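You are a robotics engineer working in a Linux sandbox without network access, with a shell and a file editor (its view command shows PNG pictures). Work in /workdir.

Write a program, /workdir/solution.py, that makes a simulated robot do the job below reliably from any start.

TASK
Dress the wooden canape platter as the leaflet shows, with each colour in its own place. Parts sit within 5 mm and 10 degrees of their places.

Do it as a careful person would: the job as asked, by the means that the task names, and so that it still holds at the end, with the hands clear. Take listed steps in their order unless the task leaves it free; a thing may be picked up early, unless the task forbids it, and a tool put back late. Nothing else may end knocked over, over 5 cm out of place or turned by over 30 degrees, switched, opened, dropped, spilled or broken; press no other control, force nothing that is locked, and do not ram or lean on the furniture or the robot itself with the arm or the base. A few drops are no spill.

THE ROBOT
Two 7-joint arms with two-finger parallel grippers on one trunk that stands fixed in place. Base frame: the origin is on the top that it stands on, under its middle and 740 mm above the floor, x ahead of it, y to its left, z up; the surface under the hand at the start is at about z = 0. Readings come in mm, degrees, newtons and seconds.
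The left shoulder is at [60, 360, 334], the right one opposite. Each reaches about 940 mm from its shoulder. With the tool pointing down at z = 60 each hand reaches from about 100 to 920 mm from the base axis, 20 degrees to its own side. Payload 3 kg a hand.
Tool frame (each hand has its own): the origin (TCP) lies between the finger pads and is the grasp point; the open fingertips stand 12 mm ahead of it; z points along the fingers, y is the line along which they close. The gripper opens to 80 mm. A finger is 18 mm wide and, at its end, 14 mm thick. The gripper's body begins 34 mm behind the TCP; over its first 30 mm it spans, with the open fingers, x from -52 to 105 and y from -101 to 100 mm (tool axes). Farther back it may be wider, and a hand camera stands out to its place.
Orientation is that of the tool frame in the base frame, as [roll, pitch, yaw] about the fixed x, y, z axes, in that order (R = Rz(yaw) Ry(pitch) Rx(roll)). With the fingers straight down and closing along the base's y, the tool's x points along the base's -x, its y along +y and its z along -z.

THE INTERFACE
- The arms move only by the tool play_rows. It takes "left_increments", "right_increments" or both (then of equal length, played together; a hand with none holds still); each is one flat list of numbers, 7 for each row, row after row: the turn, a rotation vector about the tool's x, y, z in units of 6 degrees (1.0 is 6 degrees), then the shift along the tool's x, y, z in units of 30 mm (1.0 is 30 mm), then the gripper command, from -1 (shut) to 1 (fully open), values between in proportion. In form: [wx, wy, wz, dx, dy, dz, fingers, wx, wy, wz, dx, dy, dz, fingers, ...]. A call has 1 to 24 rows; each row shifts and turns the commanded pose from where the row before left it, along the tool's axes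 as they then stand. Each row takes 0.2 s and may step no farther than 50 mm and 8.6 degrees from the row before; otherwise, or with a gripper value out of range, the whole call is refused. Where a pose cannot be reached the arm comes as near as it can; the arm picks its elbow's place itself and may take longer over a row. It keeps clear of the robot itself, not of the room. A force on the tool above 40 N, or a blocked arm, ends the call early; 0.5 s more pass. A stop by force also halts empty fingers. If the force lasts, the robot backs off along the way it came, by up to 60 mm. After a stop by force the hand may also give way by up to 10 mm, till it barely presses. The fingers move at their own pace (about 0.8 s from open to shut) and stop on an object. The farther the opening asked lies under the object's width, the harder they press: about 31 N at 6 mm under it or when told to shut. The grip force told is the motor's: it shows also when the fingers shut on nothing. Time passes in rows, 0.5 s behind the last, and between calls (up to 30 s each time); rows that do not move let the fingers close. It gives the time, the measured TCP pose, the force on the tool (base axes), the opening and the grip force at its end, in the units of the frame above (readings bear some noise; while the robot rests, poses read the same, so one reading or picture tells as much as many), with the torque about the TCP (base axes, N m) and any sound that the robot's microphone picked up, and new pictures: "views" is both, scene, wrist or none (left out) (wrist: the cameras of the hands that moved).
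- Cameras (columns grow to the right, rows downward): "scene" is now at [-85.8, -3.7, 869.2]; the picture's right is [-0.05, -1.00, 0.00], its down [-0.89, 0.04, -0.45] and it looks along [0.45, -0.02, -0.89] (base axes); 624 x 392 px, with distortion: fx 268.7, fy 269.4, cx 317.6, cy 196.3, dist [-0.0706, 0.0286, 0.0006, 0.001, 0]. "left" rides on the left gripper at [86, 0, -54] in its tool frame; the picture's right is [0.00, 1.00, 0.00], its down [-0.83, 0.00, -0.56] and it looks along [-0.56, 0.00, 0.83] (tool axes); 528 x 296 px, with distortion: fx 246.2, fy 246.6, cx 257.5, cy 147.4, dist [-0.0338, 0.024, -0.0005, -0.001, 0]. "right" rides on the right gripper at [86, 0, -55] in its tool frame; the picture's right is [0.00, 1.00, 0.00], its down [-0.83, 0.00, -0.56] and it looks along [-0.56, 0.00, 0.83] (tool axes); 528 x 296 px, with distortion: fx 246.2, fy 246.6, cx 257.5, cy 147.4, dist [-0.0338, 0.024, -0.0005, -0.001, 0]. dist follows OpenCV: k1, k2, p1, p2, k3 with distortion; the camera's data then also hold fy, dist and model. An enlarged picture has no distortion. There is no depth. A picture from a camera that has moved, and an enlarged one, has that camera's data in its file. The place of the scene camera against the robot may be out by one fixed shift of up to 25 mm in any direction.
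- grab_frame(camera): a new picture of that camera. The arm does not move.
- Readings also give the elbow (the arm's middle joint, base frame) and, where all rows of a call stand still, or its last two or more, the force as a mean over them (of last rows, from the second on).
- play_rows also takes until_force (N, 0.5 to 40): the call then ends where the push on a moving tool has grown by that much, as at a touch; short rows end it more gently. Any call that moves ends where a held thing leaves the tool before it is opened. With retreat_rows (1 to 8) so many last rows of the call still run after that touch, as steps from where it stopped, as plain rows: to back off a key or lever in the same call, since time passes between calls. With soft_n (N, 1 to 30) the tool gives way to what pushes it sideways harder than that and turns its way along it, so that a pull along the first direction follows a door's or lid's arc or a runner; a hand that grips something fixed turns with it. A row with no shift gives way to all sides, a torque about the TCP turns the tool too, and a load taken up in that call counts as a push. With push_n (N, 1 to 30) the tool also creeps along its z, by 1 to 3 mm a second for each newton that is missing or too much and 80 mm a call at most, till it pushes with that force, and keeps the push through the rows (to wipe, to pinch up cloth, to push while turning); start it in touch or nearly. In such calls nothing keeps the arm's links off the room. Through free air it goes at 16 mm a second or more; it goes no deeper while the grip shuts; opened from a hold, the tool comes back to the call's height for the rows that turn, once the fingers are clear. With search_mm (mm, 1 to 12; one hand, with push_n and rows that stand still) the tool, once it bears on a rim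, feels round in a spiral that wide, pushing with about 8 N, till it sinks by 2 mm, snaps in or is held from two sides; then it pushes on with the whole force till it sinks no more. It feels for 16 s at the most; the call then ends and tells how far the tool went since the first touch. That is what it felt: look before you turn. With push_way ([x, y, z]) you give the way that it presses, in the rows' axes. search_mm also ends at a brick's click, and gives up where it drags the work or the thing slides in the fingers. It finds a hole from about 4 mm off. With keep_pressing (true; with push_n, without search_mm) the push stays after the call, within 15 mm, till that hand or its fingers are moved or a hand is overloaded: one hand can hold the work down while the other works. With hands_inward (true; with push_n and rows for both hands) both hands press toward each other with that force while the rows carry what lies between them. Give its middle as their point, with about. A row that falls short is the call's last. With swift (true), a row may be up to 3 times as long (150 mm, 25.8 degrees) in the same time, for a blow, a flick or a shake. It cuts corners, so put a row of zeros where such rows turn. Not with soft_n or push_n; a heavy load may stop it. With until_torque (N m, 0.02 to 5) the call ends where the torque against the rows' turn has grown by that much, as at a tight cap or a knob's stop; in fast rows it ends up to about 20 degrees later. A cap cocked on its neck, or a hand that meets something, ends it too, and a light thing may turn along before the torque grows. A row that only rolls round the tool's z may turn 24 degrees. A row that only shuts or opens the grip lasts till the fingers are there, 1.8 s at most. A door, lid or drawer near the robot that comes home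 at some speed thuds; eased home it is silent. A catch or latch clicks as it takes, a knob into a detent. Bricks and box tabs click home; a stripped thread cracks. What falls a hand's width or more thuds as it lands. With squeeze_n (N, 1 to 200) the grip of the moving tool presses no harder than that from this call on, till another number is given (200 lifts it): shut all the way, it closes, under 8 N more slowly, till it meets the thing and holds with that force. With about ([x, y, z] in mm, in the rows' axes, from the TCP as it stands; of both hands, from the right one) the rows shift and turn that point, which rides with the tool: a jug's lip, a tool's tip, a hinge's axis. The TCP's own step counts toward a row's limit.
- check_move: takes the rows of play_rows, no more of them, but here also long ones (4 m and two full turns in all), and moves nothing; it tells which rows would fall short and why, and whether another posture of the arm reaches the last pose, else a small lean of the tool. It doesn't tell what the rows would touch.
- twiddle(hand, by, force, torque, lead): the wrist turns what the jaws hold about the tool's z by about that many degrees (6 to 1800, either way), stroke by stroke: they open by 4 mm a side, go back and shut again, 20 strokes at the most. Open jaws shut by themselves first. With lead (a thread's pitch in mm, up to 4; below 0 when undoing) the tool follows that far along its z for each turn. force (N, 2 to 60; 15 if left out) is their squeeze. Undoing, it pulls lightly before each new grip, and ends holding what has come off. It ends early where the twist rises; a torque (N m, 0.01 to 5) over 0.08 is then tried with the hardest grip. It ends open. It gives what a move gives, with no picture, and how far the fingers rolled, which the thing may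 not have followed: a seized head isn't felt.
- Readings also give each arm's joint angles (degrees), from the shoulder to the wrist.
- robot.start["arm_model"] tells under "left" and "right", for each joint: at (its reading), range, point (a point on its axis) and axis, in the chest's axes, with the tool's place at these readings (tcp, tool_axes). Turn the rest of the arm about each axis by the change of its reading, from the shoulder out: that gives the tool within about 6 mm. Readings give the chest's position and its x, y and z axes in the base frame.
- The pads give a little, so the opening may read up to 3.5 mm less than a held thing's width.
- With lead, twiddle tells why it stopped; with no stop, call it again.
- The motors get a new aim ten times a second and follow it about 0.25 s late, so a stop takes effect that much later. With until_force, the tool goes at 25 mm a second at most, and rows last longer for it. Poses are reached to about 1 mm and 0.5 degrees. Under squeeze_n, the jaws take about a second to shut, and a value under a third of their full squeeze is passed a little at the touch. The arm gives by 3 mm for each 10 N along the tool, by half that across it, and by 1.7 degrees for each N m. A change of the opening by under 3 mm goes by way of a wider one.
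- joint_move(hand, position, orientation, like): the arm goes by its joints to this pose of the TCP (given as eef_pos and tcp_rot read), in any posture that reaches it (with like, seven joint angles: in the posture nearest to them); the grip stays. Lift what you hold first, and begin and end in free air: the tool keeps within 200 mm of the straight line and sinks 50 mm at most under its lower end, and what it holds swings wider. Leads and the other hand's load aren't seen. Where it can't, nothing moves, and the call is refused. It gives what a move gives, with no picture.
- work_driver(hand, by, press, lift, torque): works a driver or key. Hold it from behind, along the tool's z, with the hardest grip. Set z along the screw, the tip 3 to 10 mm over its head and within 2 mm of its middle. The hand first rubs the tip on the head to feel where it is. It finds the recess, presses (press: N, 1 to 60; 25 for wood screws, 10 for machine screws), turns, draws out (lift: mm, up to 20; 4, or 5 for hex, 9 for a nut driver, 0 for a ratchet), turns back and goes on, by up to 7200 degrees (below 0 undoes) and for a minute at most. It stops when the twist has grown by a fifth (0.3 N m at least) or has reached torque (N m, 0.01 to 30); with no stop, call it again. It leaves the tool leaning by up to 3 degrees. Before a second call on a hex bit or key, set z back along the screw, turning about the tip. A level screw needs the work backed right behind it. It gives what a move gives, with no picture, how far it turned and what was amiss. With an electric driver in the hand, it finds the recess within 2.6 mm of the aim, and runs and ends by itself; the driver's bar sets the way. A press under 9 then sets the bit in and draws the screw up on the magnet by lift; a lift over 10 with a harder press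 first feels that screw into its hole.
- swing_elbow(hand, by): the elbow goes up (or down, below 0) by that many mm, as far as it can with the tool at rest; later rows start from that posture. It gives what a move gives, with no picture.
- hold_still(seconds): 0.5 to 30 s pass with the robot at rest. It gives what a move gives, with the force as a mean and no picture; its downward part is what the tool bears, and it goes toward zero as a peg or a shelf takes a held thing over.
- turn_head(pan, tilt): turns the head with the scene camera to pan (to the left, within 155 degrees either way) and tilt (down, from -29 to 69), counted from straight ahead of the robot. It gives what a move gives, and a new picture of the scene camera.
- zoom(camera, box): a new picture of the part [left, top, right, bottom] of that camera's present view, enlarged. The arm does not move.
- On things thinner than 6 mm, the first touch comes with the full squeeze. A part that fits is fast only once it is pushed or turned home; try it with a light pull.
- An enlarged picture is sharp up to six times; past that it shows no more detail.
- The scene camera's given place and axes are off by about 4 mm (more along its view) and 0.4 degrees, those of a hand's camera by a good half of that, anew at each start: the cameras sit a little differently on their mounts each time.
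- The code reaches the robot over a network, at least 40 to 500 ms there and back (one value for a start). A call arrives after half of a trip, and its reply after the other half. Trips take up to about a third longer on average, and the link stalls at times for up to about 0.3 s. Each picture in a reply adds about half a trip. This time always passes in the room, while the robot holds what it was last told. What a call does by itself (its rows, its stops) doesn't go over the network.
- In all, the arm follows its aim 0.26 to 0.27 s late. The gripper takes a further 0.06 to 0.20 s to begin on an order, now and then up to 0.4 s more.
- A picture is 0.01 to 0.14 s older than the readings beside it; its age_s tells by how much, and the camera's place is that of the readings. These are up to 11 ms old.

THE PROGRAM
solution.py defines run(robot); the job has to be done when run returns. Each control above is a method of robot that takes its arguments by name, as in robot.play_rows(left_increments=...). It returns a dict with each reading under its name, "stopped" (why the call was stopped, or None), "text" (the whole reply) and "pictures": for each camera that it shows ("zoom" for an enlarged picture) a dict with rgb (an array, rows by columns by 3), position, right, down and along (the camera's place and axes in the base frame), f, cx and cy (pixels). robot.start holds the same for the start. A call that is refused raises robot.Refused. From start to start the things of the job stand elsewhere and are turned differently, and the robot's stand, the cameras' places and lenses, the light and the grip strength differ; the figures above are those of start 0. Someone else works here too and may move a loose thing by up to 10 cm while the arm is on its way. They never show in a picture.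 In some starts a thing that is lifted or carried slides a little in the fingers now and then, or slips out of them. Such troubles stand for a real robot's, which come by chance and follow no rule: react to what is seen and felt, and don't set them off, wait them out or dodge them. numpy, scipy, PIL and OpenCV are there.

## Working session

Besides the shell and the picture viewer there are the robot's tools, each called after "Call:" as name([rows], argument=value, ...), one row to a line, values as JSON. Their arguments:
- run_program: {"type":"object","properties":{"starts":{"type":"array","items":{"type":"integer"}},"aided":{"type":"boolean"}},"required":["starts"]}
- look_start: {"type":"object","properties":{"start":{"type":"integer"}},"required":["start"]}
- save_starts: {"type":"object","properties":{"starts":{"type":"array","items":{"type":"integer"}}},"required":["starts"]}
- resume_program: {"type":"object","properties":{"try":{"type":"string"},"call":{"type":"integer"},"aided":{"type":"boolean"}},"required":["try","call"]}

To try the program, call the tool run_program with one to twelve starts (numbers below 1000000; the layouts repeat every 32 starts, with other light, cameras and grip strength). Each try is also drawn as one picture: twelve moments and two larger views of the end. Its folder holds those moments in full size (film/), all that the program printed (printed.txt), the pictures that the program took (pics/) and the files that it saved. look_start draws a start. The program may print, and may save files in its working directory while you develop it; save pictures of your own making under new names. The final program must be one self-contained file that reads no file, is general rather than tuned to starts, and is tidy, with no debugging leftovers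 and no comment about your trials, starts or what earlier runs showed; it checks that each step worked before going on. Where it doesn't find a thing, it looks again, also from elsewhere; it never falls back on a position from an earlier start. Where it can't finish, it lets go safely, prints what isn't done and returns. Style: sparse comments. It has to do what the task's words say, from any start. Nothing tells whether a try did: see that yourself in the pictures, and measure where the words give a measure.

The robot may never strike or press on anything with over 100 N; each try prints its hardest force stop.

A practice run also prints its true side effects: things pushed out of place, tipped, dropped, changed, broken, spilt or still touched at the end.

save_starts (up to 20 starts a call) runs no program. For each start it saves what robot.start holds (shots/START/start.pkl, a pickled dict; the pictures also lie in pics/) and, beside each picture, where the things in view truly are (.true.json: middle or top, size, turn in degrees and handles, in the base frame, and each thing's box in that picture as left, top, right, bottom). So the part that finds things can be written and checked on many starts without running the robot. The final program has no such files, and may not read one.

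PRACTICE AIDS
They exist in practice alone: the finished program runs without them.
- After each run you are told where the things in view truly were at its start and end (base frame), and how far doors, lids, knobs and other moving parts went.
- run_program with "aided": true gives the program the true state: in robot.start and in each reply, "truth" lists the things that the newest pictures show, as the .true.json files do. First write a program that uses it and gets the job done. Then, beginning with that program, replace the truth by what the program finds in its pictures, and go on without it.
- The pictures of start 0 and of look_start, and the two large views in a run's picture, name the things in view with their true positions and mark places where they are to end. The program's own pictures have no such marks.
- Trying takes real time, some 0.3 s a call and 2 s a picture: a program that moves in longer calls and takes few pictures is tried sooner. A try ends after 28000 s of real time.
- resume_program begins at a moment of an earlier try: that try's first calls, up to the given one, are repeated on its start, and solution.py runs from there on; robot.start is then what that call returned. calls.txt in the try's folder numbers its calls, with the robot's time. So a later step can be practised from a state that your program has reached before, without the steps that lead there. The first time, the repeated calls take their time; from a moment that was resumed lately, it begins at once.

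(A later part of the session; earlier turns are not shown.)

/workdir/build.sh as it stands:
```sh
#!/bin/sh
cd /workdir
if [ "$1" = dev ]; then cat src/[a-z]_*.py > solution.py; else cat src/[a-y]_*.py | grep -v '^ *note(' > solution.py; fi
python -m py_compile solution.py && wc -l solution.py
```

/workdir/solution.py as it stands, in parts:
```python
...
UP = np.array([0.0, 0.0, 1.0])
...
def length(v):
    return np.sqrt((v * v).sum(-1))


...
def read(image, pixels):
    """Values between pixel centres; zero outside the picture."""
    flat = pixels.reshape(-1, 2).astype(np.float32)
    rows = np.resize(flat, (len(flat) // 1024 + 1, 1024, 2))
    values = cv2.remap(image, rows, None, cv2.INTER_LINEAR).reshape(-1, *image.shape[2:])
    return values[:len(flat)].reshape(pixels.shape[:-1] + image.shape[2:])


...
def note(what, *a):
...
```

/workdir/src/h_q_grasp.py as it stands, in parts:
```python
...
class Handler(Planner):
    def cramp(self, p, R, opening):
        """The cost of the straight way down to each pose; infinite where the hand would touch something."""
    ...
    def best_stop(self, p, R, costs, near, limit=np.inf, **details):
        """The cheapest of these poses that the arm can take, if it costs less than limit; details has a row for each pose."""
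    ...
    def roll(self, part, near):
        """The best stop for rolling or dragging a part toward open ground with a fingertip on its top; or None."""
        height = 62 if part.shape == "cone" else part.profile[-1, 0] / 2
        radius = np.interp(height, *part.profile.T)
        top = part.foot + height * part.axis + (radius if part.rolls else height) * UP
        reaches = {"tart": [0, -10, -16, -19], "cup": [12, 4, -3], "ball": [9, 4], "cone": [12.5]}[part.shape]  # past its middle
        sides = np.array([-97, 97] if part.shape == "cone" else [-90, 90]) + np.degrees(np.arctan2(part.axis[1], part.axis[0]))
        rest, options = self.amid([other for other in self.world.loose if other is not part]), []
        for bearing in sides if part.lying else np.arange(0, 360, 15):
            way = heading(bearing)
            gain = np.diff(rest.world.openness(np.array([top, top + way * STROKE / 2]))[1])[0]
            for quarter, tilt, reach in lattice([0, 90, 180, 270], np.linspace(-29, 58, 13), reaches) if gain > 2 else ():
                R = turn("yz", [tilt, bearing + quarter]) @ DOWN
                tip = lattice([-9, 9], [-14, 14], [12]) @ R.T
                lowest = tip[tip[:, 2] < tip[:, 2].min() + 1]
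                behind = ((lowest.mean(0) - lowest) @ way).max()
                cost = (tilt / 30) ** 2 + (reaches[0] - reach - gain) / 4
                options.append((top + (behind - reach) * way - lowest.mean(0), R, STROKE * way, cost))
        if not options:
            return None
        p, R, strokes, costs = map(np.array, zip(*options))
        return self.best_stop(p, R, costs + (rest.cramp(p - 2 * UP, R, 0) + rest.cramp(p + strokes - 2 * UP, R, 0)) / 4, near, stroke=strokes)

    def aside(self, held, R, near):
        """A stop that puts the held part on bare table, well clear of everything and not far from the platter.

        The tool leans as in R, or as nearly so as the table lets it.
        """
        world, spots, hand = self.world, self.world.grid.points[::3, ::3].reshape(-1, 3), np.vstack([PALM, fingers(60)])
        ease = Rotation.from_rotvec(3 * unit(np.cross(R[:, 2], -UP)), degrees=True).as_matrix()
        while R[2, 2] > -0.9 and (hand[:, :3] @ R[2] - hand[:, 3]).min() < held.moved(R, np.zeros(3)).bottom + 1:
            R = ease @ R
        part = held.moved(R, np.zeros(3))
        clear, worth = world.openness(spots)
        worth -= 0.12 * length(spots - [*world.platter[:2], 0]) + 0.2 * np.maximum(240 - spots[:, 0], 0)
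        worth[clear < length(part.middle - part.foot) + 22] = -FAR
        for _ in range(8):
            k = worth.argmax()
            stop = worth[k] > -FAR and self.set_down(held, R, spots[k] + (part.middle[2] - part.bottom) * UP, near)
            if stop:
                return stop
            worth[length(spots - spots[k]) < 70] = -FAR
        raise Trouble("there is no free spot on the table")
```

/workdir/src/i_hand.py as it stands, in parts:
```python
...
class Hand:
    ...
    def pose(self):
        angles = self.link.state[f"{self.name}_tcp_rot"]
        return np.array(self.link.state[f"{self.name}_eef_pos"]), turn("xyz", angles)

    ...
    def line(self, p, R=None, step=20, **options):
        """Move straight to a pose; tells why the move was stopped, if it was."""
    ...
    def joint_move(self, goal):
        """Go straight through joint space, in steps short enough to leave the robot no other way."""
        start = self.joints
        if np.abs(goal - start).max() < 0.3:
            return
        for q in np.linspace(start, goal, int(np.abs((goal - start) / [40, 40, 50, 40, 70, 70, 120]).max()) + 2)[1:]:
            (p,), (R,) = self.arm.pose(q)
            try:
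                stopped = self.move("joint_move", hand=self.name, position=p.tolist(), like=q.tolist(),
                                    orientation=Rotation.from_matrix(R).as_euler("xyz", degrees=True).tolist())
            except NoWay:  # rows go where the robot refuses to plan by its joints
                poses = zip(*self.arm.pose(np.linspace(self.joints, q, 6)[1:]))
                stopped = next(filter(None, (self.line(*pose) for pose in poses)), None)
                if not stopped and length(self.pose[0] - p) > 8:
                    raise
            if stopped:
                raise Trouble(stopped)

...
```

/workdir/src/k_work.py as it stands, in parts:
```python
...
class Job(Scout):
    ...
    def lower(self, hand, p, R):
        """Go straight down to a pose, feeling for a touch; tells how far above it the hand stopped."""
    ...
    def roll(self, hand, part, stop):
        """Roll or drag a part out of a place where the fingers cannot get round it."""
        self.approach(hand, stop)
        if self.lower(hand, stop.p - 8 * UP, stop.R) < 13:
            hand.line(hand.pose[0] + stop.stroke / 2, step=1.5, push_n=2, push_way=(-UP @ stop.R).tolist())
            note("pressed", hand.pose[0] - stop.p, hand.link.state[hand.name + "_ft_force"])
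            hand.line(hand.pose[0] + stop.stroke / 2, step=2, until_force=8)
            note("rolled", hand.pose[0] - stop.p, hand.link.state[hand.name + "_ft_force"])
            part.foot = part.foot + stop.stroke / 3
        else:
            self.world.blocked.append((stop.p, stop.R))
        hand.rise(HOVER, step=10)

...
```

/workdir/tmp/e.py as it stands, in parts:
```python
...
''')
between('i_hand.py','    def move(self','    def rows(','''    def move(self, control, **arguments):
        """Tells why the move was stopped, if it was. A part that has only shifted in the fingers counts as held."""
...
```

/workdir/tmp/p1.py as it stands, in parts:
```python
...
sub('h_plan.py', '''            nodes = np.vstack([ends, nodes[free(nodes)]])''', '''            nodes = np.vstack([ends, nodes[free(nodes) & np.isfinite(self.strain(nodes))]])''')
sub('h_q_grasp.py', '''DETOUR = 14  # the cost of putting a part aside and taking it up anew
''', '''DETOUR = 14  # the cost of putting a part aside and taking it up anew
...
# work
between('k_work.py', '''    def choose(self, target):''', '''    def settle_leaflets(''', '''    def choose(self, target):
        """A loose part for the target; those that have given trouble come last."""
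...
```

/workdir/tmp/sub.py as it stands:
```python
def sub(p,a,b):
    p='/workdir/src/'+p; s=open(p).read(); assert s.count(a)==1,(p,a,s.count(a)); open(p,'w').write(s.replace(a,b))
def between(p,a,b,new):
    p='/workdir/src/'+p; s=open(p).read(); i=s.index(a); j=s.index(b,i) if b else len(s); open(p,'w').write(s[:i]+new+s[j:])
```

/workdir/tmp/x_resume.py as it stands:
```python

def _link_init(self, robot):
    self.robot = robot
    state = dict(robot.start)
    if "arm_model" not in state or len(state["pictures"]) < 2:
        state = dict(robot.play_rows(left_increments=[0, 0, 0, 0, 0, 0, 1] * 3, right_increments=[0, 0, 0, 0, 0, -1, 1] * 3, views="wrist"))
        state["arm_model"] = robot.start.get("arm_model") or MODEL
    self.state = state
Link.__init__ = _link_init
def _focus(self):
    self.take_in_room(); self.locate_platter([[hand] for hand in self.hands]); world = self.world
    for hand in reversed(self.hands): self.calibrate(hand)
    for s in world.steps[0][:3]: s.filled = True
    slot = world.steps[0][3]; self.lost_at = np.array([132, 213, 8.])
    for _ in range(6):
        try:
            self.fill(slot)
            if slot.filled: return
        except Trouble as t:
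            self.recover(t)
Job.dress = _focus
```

```bash
cd /workdir; python - <<'E'
import sys; sys.path.insert(0,'tmp')
from sub import *
sub('k_work.py','''        if self.lower(hand, stop.p - 8 * UP, stop.R) < 13:
''','''        if self.lower(hand, stop.p + 4 * UP, stop.R) < 3:
            start = stop.p - stop.stroke / 2
            hand.line(start + 4 * UP, stop.R, step=2, until_force=3)
            hand.line(start - 8 * UP, stop.R, step=1, until_force=3)
            note("touched", hand.pose[0] - start)
''')
between('h_q_grasp.py','        return self.best_stop(p, R, costs + (rest.cramp(p - 2','    def aside(','''        costs += rest.cramp(p - 2 * UP, R, 0) / 2 + rest.cramp(p + strokes - 2 * UP, R, 0) / 4
        return self.best_stop(p + strokes / 2, R, costs, near, stroke=strokes)

''')
sub('h_q_grasp.py','''        """The best stop for rolling or dragging a part toward open ground with a fingertip on its top; or None."""
''','''        """The best stop, in the middle of a fingertip's stroke, for rolling or dragging a part toward open ground; or None."""
''')
sub('i_hand.py','length(self.pose[0] - p) > 8:','length(self.pose[0] - p) > 6:')
E
./build.sh dev; cat tmp/x_model.py tmp/x_resume.py >> solution.py; python -c "exec(open('solution.py').read())"
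```

```text
1957 solution.py
```

Call:
resume_program(try="033_start329", call=97, aided=true)

```text
start 329: the program ran to its end; ended at 498 s after 121 calls; force stops 0; side effects: none; picture: runs/042_start329/film.png
truly, at the start (base frame, mm): canape platter middle [399.0, -100.0, 24.0], turned -88.0 degrees; tart shell middle [361.0, 222.0, 12.0], turned -20.0 degrees; beetroot cup middle [270.0, -508.0, 11.0], turned -91.0 degrees; mozzarella pearl middle [203.0, -53.0, 11.0], turned -171.0 degrees; salmon cone middle [278.0, -38.0, 11.0], turned 170.0 degrees; tart shell middle [277.0, 133.0, 12.0], turned 107.0 degrees; cucumber cup middle [527.0, -206.0, 11.0], turned -10.0 degrees; cherry tomato middle [193.0, -158.0, 11.0], turned -178.0 degrees; avocado cone middle [538.0, 54.0, 11.0], turned 177.0 degrees; tart shell middle [133.0, 213.0, 8.0], turned -69.0 degrees; beetroot cup middle [543.0, -477.0, 11.0], turned 73.0 degrees; mozzarella pearl middle [632.0, -421.0, 11.0], turned -45.0 degrees; avocado cone middle [601.0, 269.0, 11.0], turned 165.0 degrees; tart shell middle [357.0, 133.0, 12.0], turned 141.0 degrees; cucumber cup middle [375.0, -339.0, 15.0], turned 175.0 degrees; cherry tomato middle [643.0, -356.0, 11.0], turned 147.0 degrees
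truly, at the end (base frame, mm): canape platter middle [399.0, -100.0, 24.0], turned -88.0 degrees; tart shell middle [370.0, -139.0, 23.0], turned -40.0 degrees; beetroot cup middle [270.0, -508.0, 11.0], turned -91.0 degrees; mozzarella pearl middle [203.0, -53.0, 11.0], turned -171.0 degrees; salmon cone middle [278.0, -38.0, 11.0], turned 170.0 degrees; tart shell middle [366.0, -66.0, 23.0], turned 117.0 degrees; cucumber cup middle [527.0, -206.0, 11.0], turned -10.0 degrees; cherry tomato middle [193.0, -158.0, 11.0], turned -178.0 degrees; avocado cone middle [538.0, 54.0, 11.0], turned 177.0 degrees; tart shell middle [372.0, -209.0, 23.0], turned 2.0 degrees; beetroot cup middle [543.0, -477.0, 11.0], turned 73.0 degrees; mozzarella pearl middle [632.0, -421.0, 11.0], turned -45.0 degrees; avocado cone middle [601.0, 269.0, 11.0], turned 165.0 degrees; tart shell middle [363.0, 5.0, 23.0], turned 137.0 degrees; cucumber cup middle [375.0, -339.0, 15.0], turned 175.0 degrees; cherry tomato middle [643.0, -356.0, 11.0], turned 147.0 degrees
Not done: the platter lacks beetroot, cucumber, beetroot, cucumber, mozzarella, tomato, mozzarella, tomato, salmon, avocado, avocado, salmon.
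```

```bash
cd /workdir; cut -c1-230 runs/042_start329/log.txt
```

```text
[253s v3] platter [ 398.5 -100.3  -87.7] 0.87 2.474192092511878
[270s v6] calibrated right [ 399.  -100.7  -87.5] [  3.5 -11.8   1.7] [89.3 89.5 91.7]
[285s v9] calibrated left [ 398.9 -100.7  -87.8] [-12.2 -19.5   0.3] [89.3 90.7 90.5]
[295s v11] rather roll None [ 16.5 -28.6   0. ]
[295s v11] plan tart left [134.4 299.9   7.6] (np.float64(5.1), True, array([-42.,  73., -53.]), 0)
[318s v11] lowered [-2.5  1.3 -0.2] False
[322s v11] touched [ 1.3 -3.   1. ]
[324s v11] pressed [ 1.5 -3.4 -2.8] [0.3, 0.1, 0.1]
[327s v11] rolled [  9.9 -17.7  -2.9] [0.8, 0.1, -0.3]
[335s v12] rather roll None [ 16.5 -28.6   0. ]
[335s v12] plan tart left [137.  296.5   7. ] (np.float64(4.2), True, array([-42.,  73., -53.]), 0)
[357s v12] lowered [ 0.6 -0.8 -0.4] False
[362s v12] touched [ 2.1 -1.5  1.7]
[364s v12] pressed [ 2.  -1.3 -0.7] [0.1, -0.2, 0.7]
[367s v12] rolled [ 11.1 -15.6  -0.9] [-0.3, -0.1, -0.1]
[375s v13] rather roll None [ 16.5 -28.6   0. ]
[375s v13] plan tart left [137.9 294.1   7.2] (np.float64(3.5), True, array([-42.,  73., -53.]), 0)
[398s v13] lowered [ 0.4 -0.5 -0.1] False
[402s v13] touched [ 1.5 -3.4 -1. ]
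[405s v13] pressed [ 1.4 -3.4 -2.2] [-0.7, 1.1, 2.0]
[408s v13] rolled [ 10.7 -18.6  -2.5] [1.0, 0.0, 0.0]
[415s v14] plan tart left [144.9 277.3   7. ] (np.float64(23.9), False, array([-64.,  53., -56.]), 73)
[423s v15] hover tart left [145.1 276.4   6.5] tilt 0.0 yaw 123.9 score 0.93 err [ 0.1 -0.6 -1.5] true tilt 0 yaw -68.0 
[433s v15] lowered [-0.3 -0.9  0.4] False
[436s v15] shut 49.2
[438s v15] aside [ 260.2 -205.8   20. ]
[449s v15] lowered [-0.3  0.7 10.1] True
[457s v16] plan tart left [ 268.2 -198.5    7.2] (np.float64(2.2), True, array([   0.,   -0., -100.]), 73)
[462s v17] hover tart left [ 269.8 -199.4    6.6] tilt 0.0 yaw -156.6 score 0.91 err [ 0.8 -0.4 -1.4] true tilt 0 yaw 22.0 
[471s v17] lowered [ 0.4 -0.   0.7] False
[474s v17] shut 49.0
[477s v18] held tart left [ 371.9 -208.5   88. ] tilt 0.3 yaw 159.3 score 1.00 err [-0.1  0.5 -0. ] true tilt 0 yaw 24.0 | shift(tool) [ 1.3  0.  -1. ] prior tilt 0.2 yaw -33.9 err [ 1.  -0.2 -1. ] tru open 49.0 s0 1.00
[479s v19] held tart left [ 373.  -210.2   87.6] tilt 0.2 yaw 109.8 score 1.00 err [ 0.  -0.2 -0.4] true tilt 0 yaw 3.0 | shift(tool) [ 0.2 -0.  -0.2] prior tilt 0.1 yaw 85.7 err [ 0.2 -0.3 -0.6] tru open 49.0 s0 1.00
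[489s v19] lowered [-0.9  0.4  0.1] True
[492s v20] placed tart left [ 372.3 -209.5   22.2] tilt 0.0 yaw 157.1 score 1.00 err [ 0.3 -0.5 -0.8] true tilt 0 yaw 2.0 | off [-0.8  0.3 -0. ]
[498s v20] PRINT Not done: the platter lacks beetroot, cucumber, beetroot, cucumber, mozzarella, tomato, mozzarella, tomato, salmon, avocado, avocado, salmon.
[498s v20] real 229 cpu 48 MB 147
```

```bash
cd /workdir && ls && cat build.sh && wc -l src/*.py && ls tmp | head -80
```

```text
__pycache__
build.sh
pics
runs
shots
solution.py
src
start0
tmp
#!/bin/sh
cd /workdir
if [ "$1" = dev ]; then cat src/[a-z]_*.py > solution.py; else cat src/[a-y]_*.py | grep -v '^ *note(' > solution.py; fi
python -m py_compile solution.py && wc -l solution.py
   68 src/a_head.py
  132 src/b_things.py
   92 src/c_arm.py
  179 src/d_view.py
  161 src/e_find.py
  134 src/f_parts.py
  154 src/g_world.py
  130 src/h_plan.py
  233 src/h_q_grasp.py
  134 src/i_hand.py
  128 src/j_job.py
  336 src/k_work.py
   76 src/z_dev.py
 1957 total
an.py
c1.py
cal.py
col.pkl
col.py
dev.py
dev_backup.py
e.py
e1.py
e2.py
e3.py
e30.py
e31.py
ev.py
fake.py
final_032.py
g.png
g1.png
g2.png
grid.py
lay.png
lay.py
lays.py
lg.sh
lib0.py
m0.png
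m1.py
m12.png
m18.png
m2.py
m24.png
m30.png
m6.png
mont.py
o1.txt
o2.txt
p1.py
probe.py
show.py
show2.py
src_016
src_022
src_025
src_026
src_028
src_033
st.py
sub.py
sv.py
t.py
t10.py
t11.py
t12.py
t13.py
t14.py
t15.py
t16.py
t17.py
t18.py
t19.py
t2.py
t20.py
t21.py
t22.py
t23.py
t3.py
t4.py
t40.py
t41.py
t42.py
t43.py
t44.py
t5.py
t6.py
t7.py
t8.py
t9.py
w.py
x_cal.py
x_cones.py
```

```bash
cd /workdir && cat src/k_work.py
```

```text
# ---------------------------------------------------------------- the job

class Job(Scout):
    def __init__(self, robot):
        super().__init__(robot)
        self.failed_at, self.lost_at = [], None

    def failures(self, part):
        return sum(length(part.middle - place) < 25 for place in self.failed_at)

    def plan(self, part, target, hands, rough=None):
        """The hand that best brings the part to target, and its stop; no stop if none can take it up."""
        return self.cheapest([(hand, self.planner(hand).transfer(part, target, hand.joints, rough)) for hand in hands])

    def cheapest(self, options):
        return min(options, key=lambda option: option[1].cost + self.change_cost(option[0]) if option[1] else FAR)

    def choose(self, target):
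        """The part to deal with next for a target; those that have given trouble come last."""
        world = self.world

        def candidates():
            return [part for part in world.loose if part.kind == target.kind]

        def hemmed_in(cone):
            rest = [part for part in world.loose if part is cone] + [target]
            return not any(self.planner(hand).amid(rest).pick_up(cone, makeshift_holds(cone), hand.joints, limit=7.5)
                           for hand in self.hands)

        self.search(candidates, self.lost_at)
        if not candidates():
            raise Trouble(f"no {target.kind} is to be found")
        near = sorted(world.loose, key=lambda part: length(part.middle - target.middle))
        for part in near:  # a cone in its hole stands in the way of getting at those that lie close by
            if part.shape == target.shape == "cone" and length(part.middle - target.middle) < 240:
                if part.lying and self.failures(part) < 2 and hemmed_in(part):
                    return part
        return min((part for part in near if part.kind == target.kind), key=self.failures)

    def study(self, part, target):
        """Look closely at a part. Gives it as now seen, with the best hand and stop for picking it up."""
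        world, kind = self.world, part.kind
        place = self.lost_at = part.middle
        hand, stop = self.plan(part, target, self.hands)
        view = self.look(place, 250, [hand] if stop else None)
        self.settle_leaflets(view, place)
        world.take_stock(view)
        if part in world.loose:  # too much of it is hidden to find it afresh
            world.loose.remove(part)
            world.loose += [seen for seen in [fit_resting(view, part)] if seen.score > 0.4]
        part = min((part for part in world.loose if part.kind == kind), key=lambda part: length(part.middle - place), default=None)
        if part is None or length(part.middle - place) > 130:
            raise Trouble(f"the {kind} has gone from its place")
        if part.shape == "cup" and kind in world.tumbled and abs(part.axis[2]) > 0.8:
            part = self.which_way_up(part)
        hand, stop = self.plan(part, target, [hand], roughness(view))
        if stop is None or stop.cost > 9:
            hand, stop = self.plan(part, target, self.hands, roughness(view))
        bearable = DETOUR + 7 + self.failures(part) if part.rolls else FUTILE
        if (part.lying or part.shape != "cone") and (stop is None or stop.cost > bearable):
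            rolling = self.cheapest([(each, self.planner(each).roll(part, each.joints)) for each in self.hands])
            note("rather roll", stop and round(stop.cost, 1), rolling[1] and rolling[1].stroke)
            hand, stop = rolling if rolling[1] else (hand, stop)
        note("plan", part.kind, hand.name, part.middle, stop and (round(stop.cost, 1), stop.direct, stop.R[:, 2].round(2) * 100, round(stop.opening)))
        return part, hand, stop

    def which_way_up(self, cup):
        """A standing cup, upright or upside down as a close look shows it."""
        view = self.look(cup.middle, 220)
        hand = min(self.hands, key=lambda hand: length(hand.pose[0] - view.tool[0]))
        if open_above(hand.enlarged(view, cup.middle + 10 * UP, 20), cup) == cup.lying:
            self.world.loose.remove(cup)
            cup = cup.reversed()
            self.world.loose.append(cup)
        note("way up", cup.kind, cup.axis)
        return cup

    def settle_leaflets(self, view, place):
        """Refine the place of a leaflet that stands near the work."""
        world = self.world
        for k, leaflet in enumerate(world.leaflets):
            if leaflet_block(leaflet).distance(place) < 140:
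                bare = copy(view)
                bare.open = view.unmasked
                bare = bare.without(world.loose)
                fitted, (share,) = fit_outline([bare], leaflet_outline, leaflet, [0.5, 0.5, 0.08], [5, 3, 2])
                note("leaflet", k, leaflet, fitted - leaflet, share)
                if share > 0.5:
                    world.leaflets[k] = fitted

    def lower(self, hand, p, R):
        """Go straight down to a pose, feeling for a touch; tells how far above it the hand stopped."""
        hand.line(p + max(hand.pose[0][2] - p[2], 8) * UP, R)
        touch = hand.line(p + 8 * UP, R, step=2.5, until_force=3)
        if not touch:
            hand.line(p + 7 * UP, R)
            touch = hand.line(p, R, step=1, until_force=3)
        miss = hand.pose[0] - p
        note("lowered", miss, bool(touch))
        return miss[2] if length(miss[:2]) < 3 else HOVER

    def approach(self, hand, stop):
        if not hand.held:
            hand.set_fingers(stop.opening)
        try:
            self.travel(hand, stop.hover)
        except NoWay:
            self.world.blocked.append((stop.p, stop.R))
            raise

    def roll(self, hand, part, stop):
        """Roll or drag a part out of a place where the fingers cannot get round it."""
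        self.approach(hand, stop)
        if self.lower(hand, stop.p + 4 * UP, stop.R) < 3:
            start = stop.p - stop.stroke / 2
            hand.line(start + 4 * UP, stop.R, step=2, until_force=3)
            hand.line(start - 8 * UP, stop.R, step=1, until_force=3)
            note("touched", hand.pose[0] - start)
            hand.line(hand.pose[0] + stop.stroke / 2, step=1.5, push_n=2, push_way=(-UP @ stop.R).tolist())
            note("pressed", hand.pose[0] - stop.p, hand.link.state[hand.name + "_ft_force"])
            hand.line(hand.pose[0] + stop.stroke / 2, step=2, until_force=8)
            note("rolled", hand.pose[0] - stop.p, hand.link.state[hand.name + "_ft_force"])
            part.foot = part.foot + stop.stroke / 3
        else:
            self.world.blocked.append((stop.p, stop.R))
        hand.rise(HOVER, step=10)

    def aim(self, hand, part, stop):
        """A last look from over a stop; gives the part as seen, and the stop's pose made to fit it."""
        view = hand.view()
        seen = fit_part([view], part, [4, 4, 1.5] + ([1, 4] if part.lying else [0.5, 0.5]), [8, 4, 2])
        note("hover", seen, view)
        if seen.score < 0.3 or length(seen.middle - part.middle) > 6:
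            self.world.loose.remove(part)
            raise Trouble(f"the {part.kind} is no longer where it was")
        R = swing(part.axis, seen.axis) @ stop.R
        p = seen.middle + R @ stop.R.T @ (stop.p - part.middle)
        p[2] = max(p[2], stop.p[2] - 1)
        return seen, p, R

    def pick_up(self, hand, part, stop):
        world = self.world
        self.approach(hand, stop)
        seen, p, R = self.aim(hand, part, stop)
        short = self.lower(hand, p, R)
        if short > 3.5 and stop.opening > stop.span + 6:  # a finger may get past if it stays close to the part
            hand.rise(4)
            hand.set_fingers(stop.span + 4)
            short = self.lower(hand, p, R)
        if short > 3.5:
            world.blocked.append((stop.p, stop.R))
            hand.line(p + HOVER * UP, R)
            raise Trouble(f"the fingers do not get down to the {part.kind}")
        hand.set_fingers(0)
        world.loose.remove(part)
        note("shut", hand.opening)
        if abs(hand.opening + 1 - stop.width) > (7.5 if part.shape == "cone" else 3.5):
            hand.set_fingers(stop.opening)
            hand.rise(HOVER)
            raise Trouble(f"the {part.kind} was not caught")
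        hand.held, hand.taken = in_tool(seen, *hand.pose), R
        hand.held.foot[1] -= (hand.held.foot - hand.held.axis * (hand.held.foot @ hand.held.axis))[1]
        hand.rise(HOVER, step=10)

    def check_hold(self, hand):
        """Look how the part sits in the fingers. Gives the picture, and whether the part has slid."""
        view, expected, (p, R) = hand.view(), hand.load, hand.pose
        plain = expected.shape in ("tart", "cup")
        seen = near = fit_part([view], expected, [2 if plain else 0.5, 0.3, 0.6, 0.5, 0.3], [6, 4, 4], R)
        if near.score < 0.5 and expected.shape != "cone":  # too little of a held cone shows; a touch tells if it has slid
            pivot = p + PAD * R[:, 2]
            turns = [R @ turn("y", swung) @ R.T for swung in (0, -12, 12, -25, 25)]
            fits = [fit_part([view], expected.moved(T, pivot - T @ pivot), [3, 0.5, 3, 4, 1], [14, 6, 4], R) for T in turns]
            seen = max(fits, key=lambda fit: fit.score - angle(fit.axis, expected.axis) / 150)
        note("held", seen, view, hand, near.score)
        slid = seen.score > max(near.score + 0.25, 0.55) or (plain and seen.score > 0.6 and length(seen.middle - expected.middle) > 1.5)
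        if slid:
            hand.held = in_tool(seen, p, R)
        return view.without([hand.load]), slid

    def release(self, hand, stop):
        hand.held = None
        hand.set_fingers(stop.opening)
        hand.rise(HOVER, step=10)

    def put_aside(self, hand):
        """Lay the held part on a free spot of the table."""
        R = hand.taken if hand.held.shape == "cone" else swing(hand.held.axis, UP)
        stop = self.planner(hand).aside(hand.held, R, hand.joints)
        note("aside", stop.p)
        self.approach(hand, stop)
        self.lower(hand, stop.p - 2 * UP, stop.R)
        self.world.loose.append(hand.load)
        self.release(hand, stop)

    def set_down(self, hand, slot):
        world, sure = self.world, False
        for _ in range(5):
            target = world.place(slot)
            stop = self.planner(hand).set_down(hand.held, swing(hand.held.axis, UP), target.middle, hand.joints)
            if stop is None:
                break
            self.approach(hand, stop)
            view, slid = self.check_hold(hand)
            if slid:
                continue
            if not sure and not platter_shows(view.without(world.placed + world.loose), world.platter):
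                sure = self.locate_platter()[0] < SHIFTED
                continue
            if self.lower(hand, stop.p, stop.R) < (10 if target.shape == "cone" else 4):
                return self.release(hand, stop)
            hand.line(stop.p + HOVER * UP, stop.R)
            if self.locate_platter()[0] < SHIFTED:
                break
        raise Trouble(f"the {slot.kind} does not go into its place")

    def sighting(self, slot, view):
        """A slot's part as the picture shows it, and how far it is from its place."""
        target = self.world.place(slot)
        seen = fit_part([view], target, [3, 3, 0.2, 0.1, 0.1], [8, 4, 2])
        note("placed", seen, view, target)
        return seen, length(seen.middle - target.middle) if seen.score > 0.3 else FAR

    def confirm(self, slot, view):
        """Whether a slot's part is in its place. A doubt is settled from above; a part that sits badly counts as loose."""
        slot.filled = True
        for look in (lambda: view, lambda: self.locate_platter()[1], lambda: self.look(self.world.place(slot).middle, 190)):
            seen, off = self.sighting(slot, look())
            if off < (6 if seen.shape == "cone" else 3.8):
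                return True
        slot.filled = False
        if off < FAR:
            self.world.loose.append(seen)
        self.lost_at = seen.middle
        return False

    def fill(self, slot):
        """One go at filling a slot; what lies in its way is taken off first."""
        target = self.world.place(slot)
        bulk = target.balls()
        strays = [part for part in self.world.loose if (part.distance(bulk[:, :3]) < bulk[:, 3] + 5).any()]
        part = max(strays, key=lambda part: part.middle[2]) if strays else self.choose(target)
        self.failed_at.append(part.middle)
        part, hand, stop = self.study(part, target)
        if stop is None:
            raise Trouble(f"no hand can take up the {part.kind}")
        if stop.stroke is not None:
            return self.roll(hand, part, stop)
        self.pick_up(hand, part, stop)
        if not stop.direct or part.kind != slot.kind or len(strays) > 1:
            return self.put_aside(hand)
        self.set_down(hand, slot)
        if not self.confirm(slot, hand.view()):
            raise Trouble(f"the {slot.kind} does not sit in its place")

    def recover(self, trouble):
        """After a mishap, get the hands empty and clear; if it came with a part in hand, see what the platter holds."""
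        upset = any(hand.held for hand in self.hands)
        for _ in range(8):
            print(trouble)
            if isinstance(trouble, Slipped):
                upset, self.lost_at = True, trouble.place
            try:
                for hand in self.hands:
                    if hand.pose[0][2] < 70:
                        hand.rise(HOVER, step=10)
                    if hand.held:
                        self.put_aside(hand)
                return upset and self.inspect()
            except Trouble as next_trouble:
                trouble = next_trouble
        raise trouble

    def inspect(self):
        """See from above what the platter holds; a fallen part may have landed in place, or knocked another off."""
        world = self.world
        _, view = self.locate_platter()
        for top, upcoming in list(world.stacks()):
            astray = upcoming and upcoming.kind in world.lacking() and SHAPE[upcoming.kind] != "cup"
            seen, off = self.sighting(upcoming, view) if astray else (None, FAR)
            if off < 3 and seen.score > 0.6:
                upcoming.filled = True
            elif top and not self.confirm(top, view):
                print(f"the {top.kind} has left its place")
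                world.tumbled.add(top.kind)
        world.take_stock(view)

    def dress(self):
        self.take_in_room()
        self.locate_platter([[hand] for hand in self.hands])
        for hand in reversed(self.hands):
            with suppress(NoWay):
                self.calibrate(hand)
        world = self.world
        self.search(lambda: not world.lacking())
        note("stock", world)
        tries = dict.fromkeys(world.slots, 0)
        while step := next((step for step in world.steps if not all(slot.filled for slot in step)), None):
            slot = min((slot for slot in step if not slot.filled), key=lambda slot: tries[slot] // 3)
            tries[slot] += 1
            if tries[slot] > 18:
                raise Trouble(f"the {slot.kind} cannot be put in its place")
            try:
                self.fill(slot)
                if all(slot.filled for slot in step):
                    self.inspect()
            except Trouble as trouble:
                world.tumbled.add(slot.kind)
                self.recover(trouble)

    def leave(self):
        """Let go of anything still held, as low as it will go, and take the hands away."""
        for hand in self.hands:
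            with suppress(Trouble):
                if hand.held:
                    hand.line(hand.pose[0] - hand.load.bottom * UP, until_force=3)
                    hand.held = None
                    hand.set_fingers(hand.opening + 15)
                    hand.rise(HOVER)
            with suppress(Trouble):
                self.travel(hand, PARKED)


def run(robot):
    job = Job(robot)
    try:
        job.dress()
    except Trouble as trouble:
        print("Giving up:", trouble)
    if job.world is None:
        return print("Not done: nothing is on the platter.")
    job.leave()
    missing = [slot.kind for slot in job.world.slots if not slot.filled]
    print(f"Not done: the platter lacks {', '.join(missing)}." if missing else "The platter is dressed.")
```

```bash
cd /workdir && cat src/j_job.py; cat tmp/x_roll.py
```

```text
# ---------------------------------------------------------------- getting about

SHIFTED = 1.8  # a platter that seems to have moved by less than this has not


class Scout:
    """Brings the hands and their cameras to where they are needed; one arm works while the other is parked."""

    def __init__(self, robot):
        self.link = Link(robot)
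        self.hands = [Hand(self.link, name) for name in ("left", "right")]
        self.world = None

    def other(self, hand):
        return self.hands[1 - self.hands.index(hand)]

    def planner(self, hand):
        return Handler(self.world, hand.arm, self.other(hand).arm, PARKED)

    def change_cost(self, hand):
        return 0 if self.other(hand).parked else 1.5

    def travel(self, hand, goal):
        other = self.other(hand)
        if goal is not PARKED and not other.parked:
            self.travel(other, PARKED)
        way = Planner(self.world, hand.arm, other.arm, other.joints).way(hand.joints, goal, hand.opening, hand.held)
        if way is None:
            raise NoWay("there is no free way")
        for q in way:
            hand.joint_move(q)

    def view(self, hand):
        """A picture of the table, less what the arms, the tall things and the held part hide of it."""
        view = hand.view()
        for solid in self.world.hulls():
            view.hide(solid)
        for each in self.hands:
            body = np.c_[each.arm.body(each.joints)[0], each.arm.radii + 5]
            for k in range(len(body) - (4 if each is hand else 1)):
                view.hide(body[k:k + 2])
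        return view.without([hand.load] if hand.held else [])

    def look(self, target, distance, hands=None, **wishes):
        """A picture of the target by whichever hand gets it most easily."""
        for tries, scale in ((2, 1), (6, 1.3), (6, 1.8)):
            options = [(cost + self.change_cost(hand), hand, q) for hand in hands or self.hands for cost, q
                       in self.planner(hand).looks(target, distance * scale, hand.mount, hand.joints, tries, **wishes)]
            for _, hand, q in sorted(options, key=lambda option: option[0])[:3]:
                try:
                    self.travel(hand, q)
                except NoWay:
                    continue
                if not hand.held:
                    hand.set_fingers(80)
                return self.view(hand)
        raise NoWay("no camera can be brought over that place")

    def take_in_room(self):
        for hand in self.hands:
            hand.set_fingers(80)
            hand.rise(max(480 - hand.pose[0][2], 0), step=35)
            hand.joint_move(PARKED)
        views = [hand.view() for hand in self.hands]
        back, right = find_walls(views)
        leaflets = find_leaflets(views, back, right)
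        platter, _ = find_platter(views, (back - 640, right + 250), (leaflets[0][0] - 60, right + 950))
        self.world = world = World(back - 5, right, leaflets, platter)
        for view in views:
            for solid in world.hulls():
                view.hide(solid)
            world.note_table(view)

    def locate_platter(self, hands=None):
        """Find the platter's place anew from above; tells how far it has moved, and gives the last picture."""
        world, before = self.world, self.world.platter
        for reach, distance in ((130, 290), (300, 450), (500, 560)):
            corners = on_platter(world.platter, lattice(np.linspace(-150, 150, 7), [-70, 70], [DECK]))
            views = []
            for group in hands or [self.hands]:
                with suppress(NoWay):
                    views.append(self.look(corners.mean(0), distance, group, wanted=corners))
            if not views:
                continue
            platter, share = world.fit_platter(views)
            if share < 0.55 or not platter_shows(views[-1].without(world.loose + world.placed), platter):
                platter, share = find_platter(views, world.platter[:2] - reach, world.platter[:2] + reach)
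                note("platter found anew", platter, share)
                if share < 0.5:
                    continue
            moved = length(on_platter(platter, [(-108, 0, 0), (108, 0, 0)]) - on_platter(before, [(-108, 0, 0), (108, 0, 0)])).max()
            note("platter", platter, round(share, 2), moved)
            if hands or moved > SHIFTED:
                world.platter = platter
            for view in views:
                world.note_table(view)
            return moved, views[-1]
        raise Trouble("the platter is not to be found")

    def calibrate(self, hand):
        """Correct the aim of a hand's camera: the platter must show in one place however the hand is turned."""
        platter = self.world.platter
        views = [self.look(on_platter(platter, DECK * UP), 290, [hand], right=heading(platter[2] + roll)) for roll in (0, 90, 180)]
        numbers, shares = fit_outline(views, askew_outline, [*platter, 0, 0, 0], [5, 5, 2, 0.25, 0.25, 0.25], [6, 3, 2])
        note("calibrated", hand.name, numbers[:3], 100 * numbers[3:], 100 * shares)
        if shares.min() > 0.55 and length(numbers[3:]) < 1:
            hand.mount = [turn("xyz", numbers[3:]) @ each for each in hand.mount]
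            self.world.platter = numbers[:3]

    def search(self, enough, around=None):
        """Look over the table until enough() holds: first around a given point, then the most hidden part."""
        world = self.world
        grid = Grid((world.back - 880, world.right + 30), (world.back - 30, world.right + 1250), 20)
        cells = grid.points + 12 * UP
        unseen = np.min([screen.distance(cells) for screen in world.screens()], 0) > 0
        likely = Block([world.back - 760, world.right + 110, -FAR], [FAR, world.right + 1080, FAR]).distance(cells) < 0
        weight = 0.15 + likely + (0 if around is None else 10 * (length(cells - around) < 200))
        while unseen.any() and not enough():
            crowd = ndimage.gaussian_filter(unseen * weight, 5, mode="constant") * unseen
            target = cells.reshape(-1, 3)[crowd.argmax()]
            with suppress(NoWay):
                view = self.look(target, 420, wanted=cells[unseen & (weight > 0.3 * crowd.max())])
                world.take_stock(view)
                in_sight = view.at(cv2.erode(view.open, np.ones((15, 15)), borderValue=0), cells) > 0.99
                unseen &= ~(in_sight & (length(cells - view.position) < SHARP))
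            unseen &= length(cells - target) > 50

FOCUS = {(272, -158): ("tomato", 180, -370), (368, -78): ("tomato", 177, -364), (263, -6): ("salmon", 489, 175), (390, 0): ("salmon", 487, 179), (386, 8): ("avocado", 547, 180)}
def _focus(self):
    self.take_in_room(); self.locate_platter([[hand] for hand in self.hands]); world = self.world
    kind, x, y = FOCUS[min(FOCUS, key=lambda k: length(world.platter[:2] - k))]; at = np.array([x, y, 12.])
    world.take_stock(self.look(at, 420))
    if not any(length(p.middle - at) < 20 for p in world.loose):
        kind, at = "mozzarella", np.array([367, -286, 15.]); world.take_stock(self.look(at, 420))
    slot = next(s for s in world.slots if s.kind == kind)
    for _ in range(7):
        try:
            part = min((p for p in world.loose if p.kind == kind), key=lambda p: length(p.middle - at))
            self.failed_at.append(part.middle)
            part, hand, stop = self.study(part, world.place(slot))
            if stop is None: print("none"); continue
            if stop.stroke is not None: self.roll(hand, part, stop); continue
            self.pick_up(hand, part, stop); self.put_aside(hand); return
        except Trouble as t:
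            self.recover(t)
Job.dress = _focus
```

```bash
cd /workdir && ./build.sh dev && cat tmp/x_roll.py >> solution.py && python -m py_compile solution.py && cat src/z_dev.py
```

```text
1957 solution.py


import pickle, time, traceback
np.set_printoptions(precision=1, suppress=True, linewidth=200)
LOG, LINES, JOB, T0 = [], [], [], time.time()
KIND = {'tart shell': 'tart', 'beetroot cup': 'beetroot', 'cucumber cup': 'cucumber', 'mozzarella pearl': 'mozzarella', 'cherry tomato': 'tomato', 'salmon cone': 'salmon', 'avocado cone': 'avocado'}
_print = print
def log(*a):
    LINES.append(f"[{JOB[0].link.state['clock']:.0f}s v{len(LOG) - 1}] " + " ".join(str(x) for x in a) if JOB else str(a))
def print(*a):
    log("PRINT", *a); _print(*a)
def _dev_view(self):
    reply = self.link.robot.grab_frame(camera=self.name)
    picture = reply["pictures"][self.name]
    view = View(picture, self.pose, self.opening, self.mount, self.tint)
    if self.tint is None:
        self.tint = view.tint
    if LOG: LOG[-1]["open"] = np.packbits(LOG[-1].pop("view").open > 0)
    LOG.append(dict(pic={k: v for k, v in picture.items() if k != "rgb"}, hand=self.name, r={k: v for k, v in self.link.state.items() if k not in ("pictures", "arm_model")}, truth=reply.get("truth"), mount=self.mount, tint=self.tint, view=view, notes=[]))
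    return view
Hand.view = _dev_view
_call = Link.call
def _dev_call(self, control, **a):
    try:
        s = _call(self, control, **a)
    except Trouble as e:
        log("REFUSED", str(e)[:12], np.round(self.state[a["hand"] + "_joint angles"]) if "like" in a else "", np.round(a.get("like", 0)), np.round(a.get("position", 0))); raise
    if time.time() - T0 > 9000: raise RuntimeError("dev time limit")
    if control == "joint_move":
        d = np.array(self.state[a["hand"] + "_joint angles"]) - a["like"]
        if np.abs(d).max() > 8 and abs(d[0] + d[2]) + np.abs(d[3:]).max() > 8: log("posture", a["hand"], np.round(a["like"]), np.round(d))
    if s and "as was asked" not in s: log("stopped", control, s[:150])
    if "short" in self.state["text"]: log("short", control, [l for l in self.state["text"].split("\n") if "short" in l][0][:200])
    return s
Link.call = _dev_call
_init = Job.__init__
def _dev_init(self, robot):
    _init(self, robot); JOB.append(self)
Job.__init__ = _dev_init
def _true(part):
    T = [t for t in LOG[-1]["truth"] or [] if KIND.get(t["name"]) == part.kind]
    if not T: return None
    t = min(T, key=lambda t: length(part.middle - t["centre"]))
    return t
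def _cmp(part):
    t = _true(part)
    return "" if t is None or length(part.middle - t["centre"]) > 60 else f"err {part.middle - t['centre']} true tilt {t.get('tilt')} yaw {t.get('yaw')}"
def _ty(part): return f"tilt {angle(part.axis, UP):.1f} yaw {np.degrees(np.arctan2(part.axis[1], part.axis[0])):.1f}"
def note(what, *a):
    if what in ("hover", "held", "placed"):
        part = a[0]; extra = ""
        LOG[-1]["notes"].append((what, part.kind, part.foot, part.axis))
        if what == "held":
            p, R = a[2].pose; prior = a[2].held.moved(R, p)
            LOG[-1]["notes"].append(("prior", part.kind, prior.foot, prior.axis))
            extra = f"| shift(tool) {(part.middle - prior.middle) @ R} prior {_ty(prior)} {_cmp(prior)[:24]} open {a[2].opening} s0 {a[3]:.2f}"
        if what == "placed": extra = f"| off {part.middle - a[2].middle}"
        log(what, part.kind, LOG[-1]["hand"], part.middle, _ty(part), f"score {part.score:.2f}", _cmp(part), extra)
    elif what == "stock":
        log("platter", a[0].platter, [(t["centre"], t["yaw"]) for e in LOG for t in e["truth"] or [] if "platter" in t["name"]][-1:])
        for p in a[0].loose: log("  stock", p.kind, p.middle, _ty(p), f"{p.score:.2f} {p.seen_from:.0f}")
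    else:
        log(what, *a)
_run = run
def run(robot):
    t0 = time.time()
    try:
        _run(robot)
    except Exception:
        _print(traceback.format_exc()[-700:]); log(traceback.format_exc())
    finally:
        log("real", round(time.time() - t0), "cpu", round(time.process_time()), "MB", __import__("resource").getrusage(0).ru_maxrss // 1024)
        open("log.txt", "w").write("\n".join(LINES) + "\n")
        LOG[-1]["open"] = np.packbits(LOG[-1].pop("view").open > 0)
        w = JOB[0].world
        pickle.dump(dict(log=LOG, room=(w.back, w.right, w.leaflets, w.platter), wood=w.wood, trays=w.from_tray, clutter=w.from_clutter), open("out.pkl", "wb"))
```

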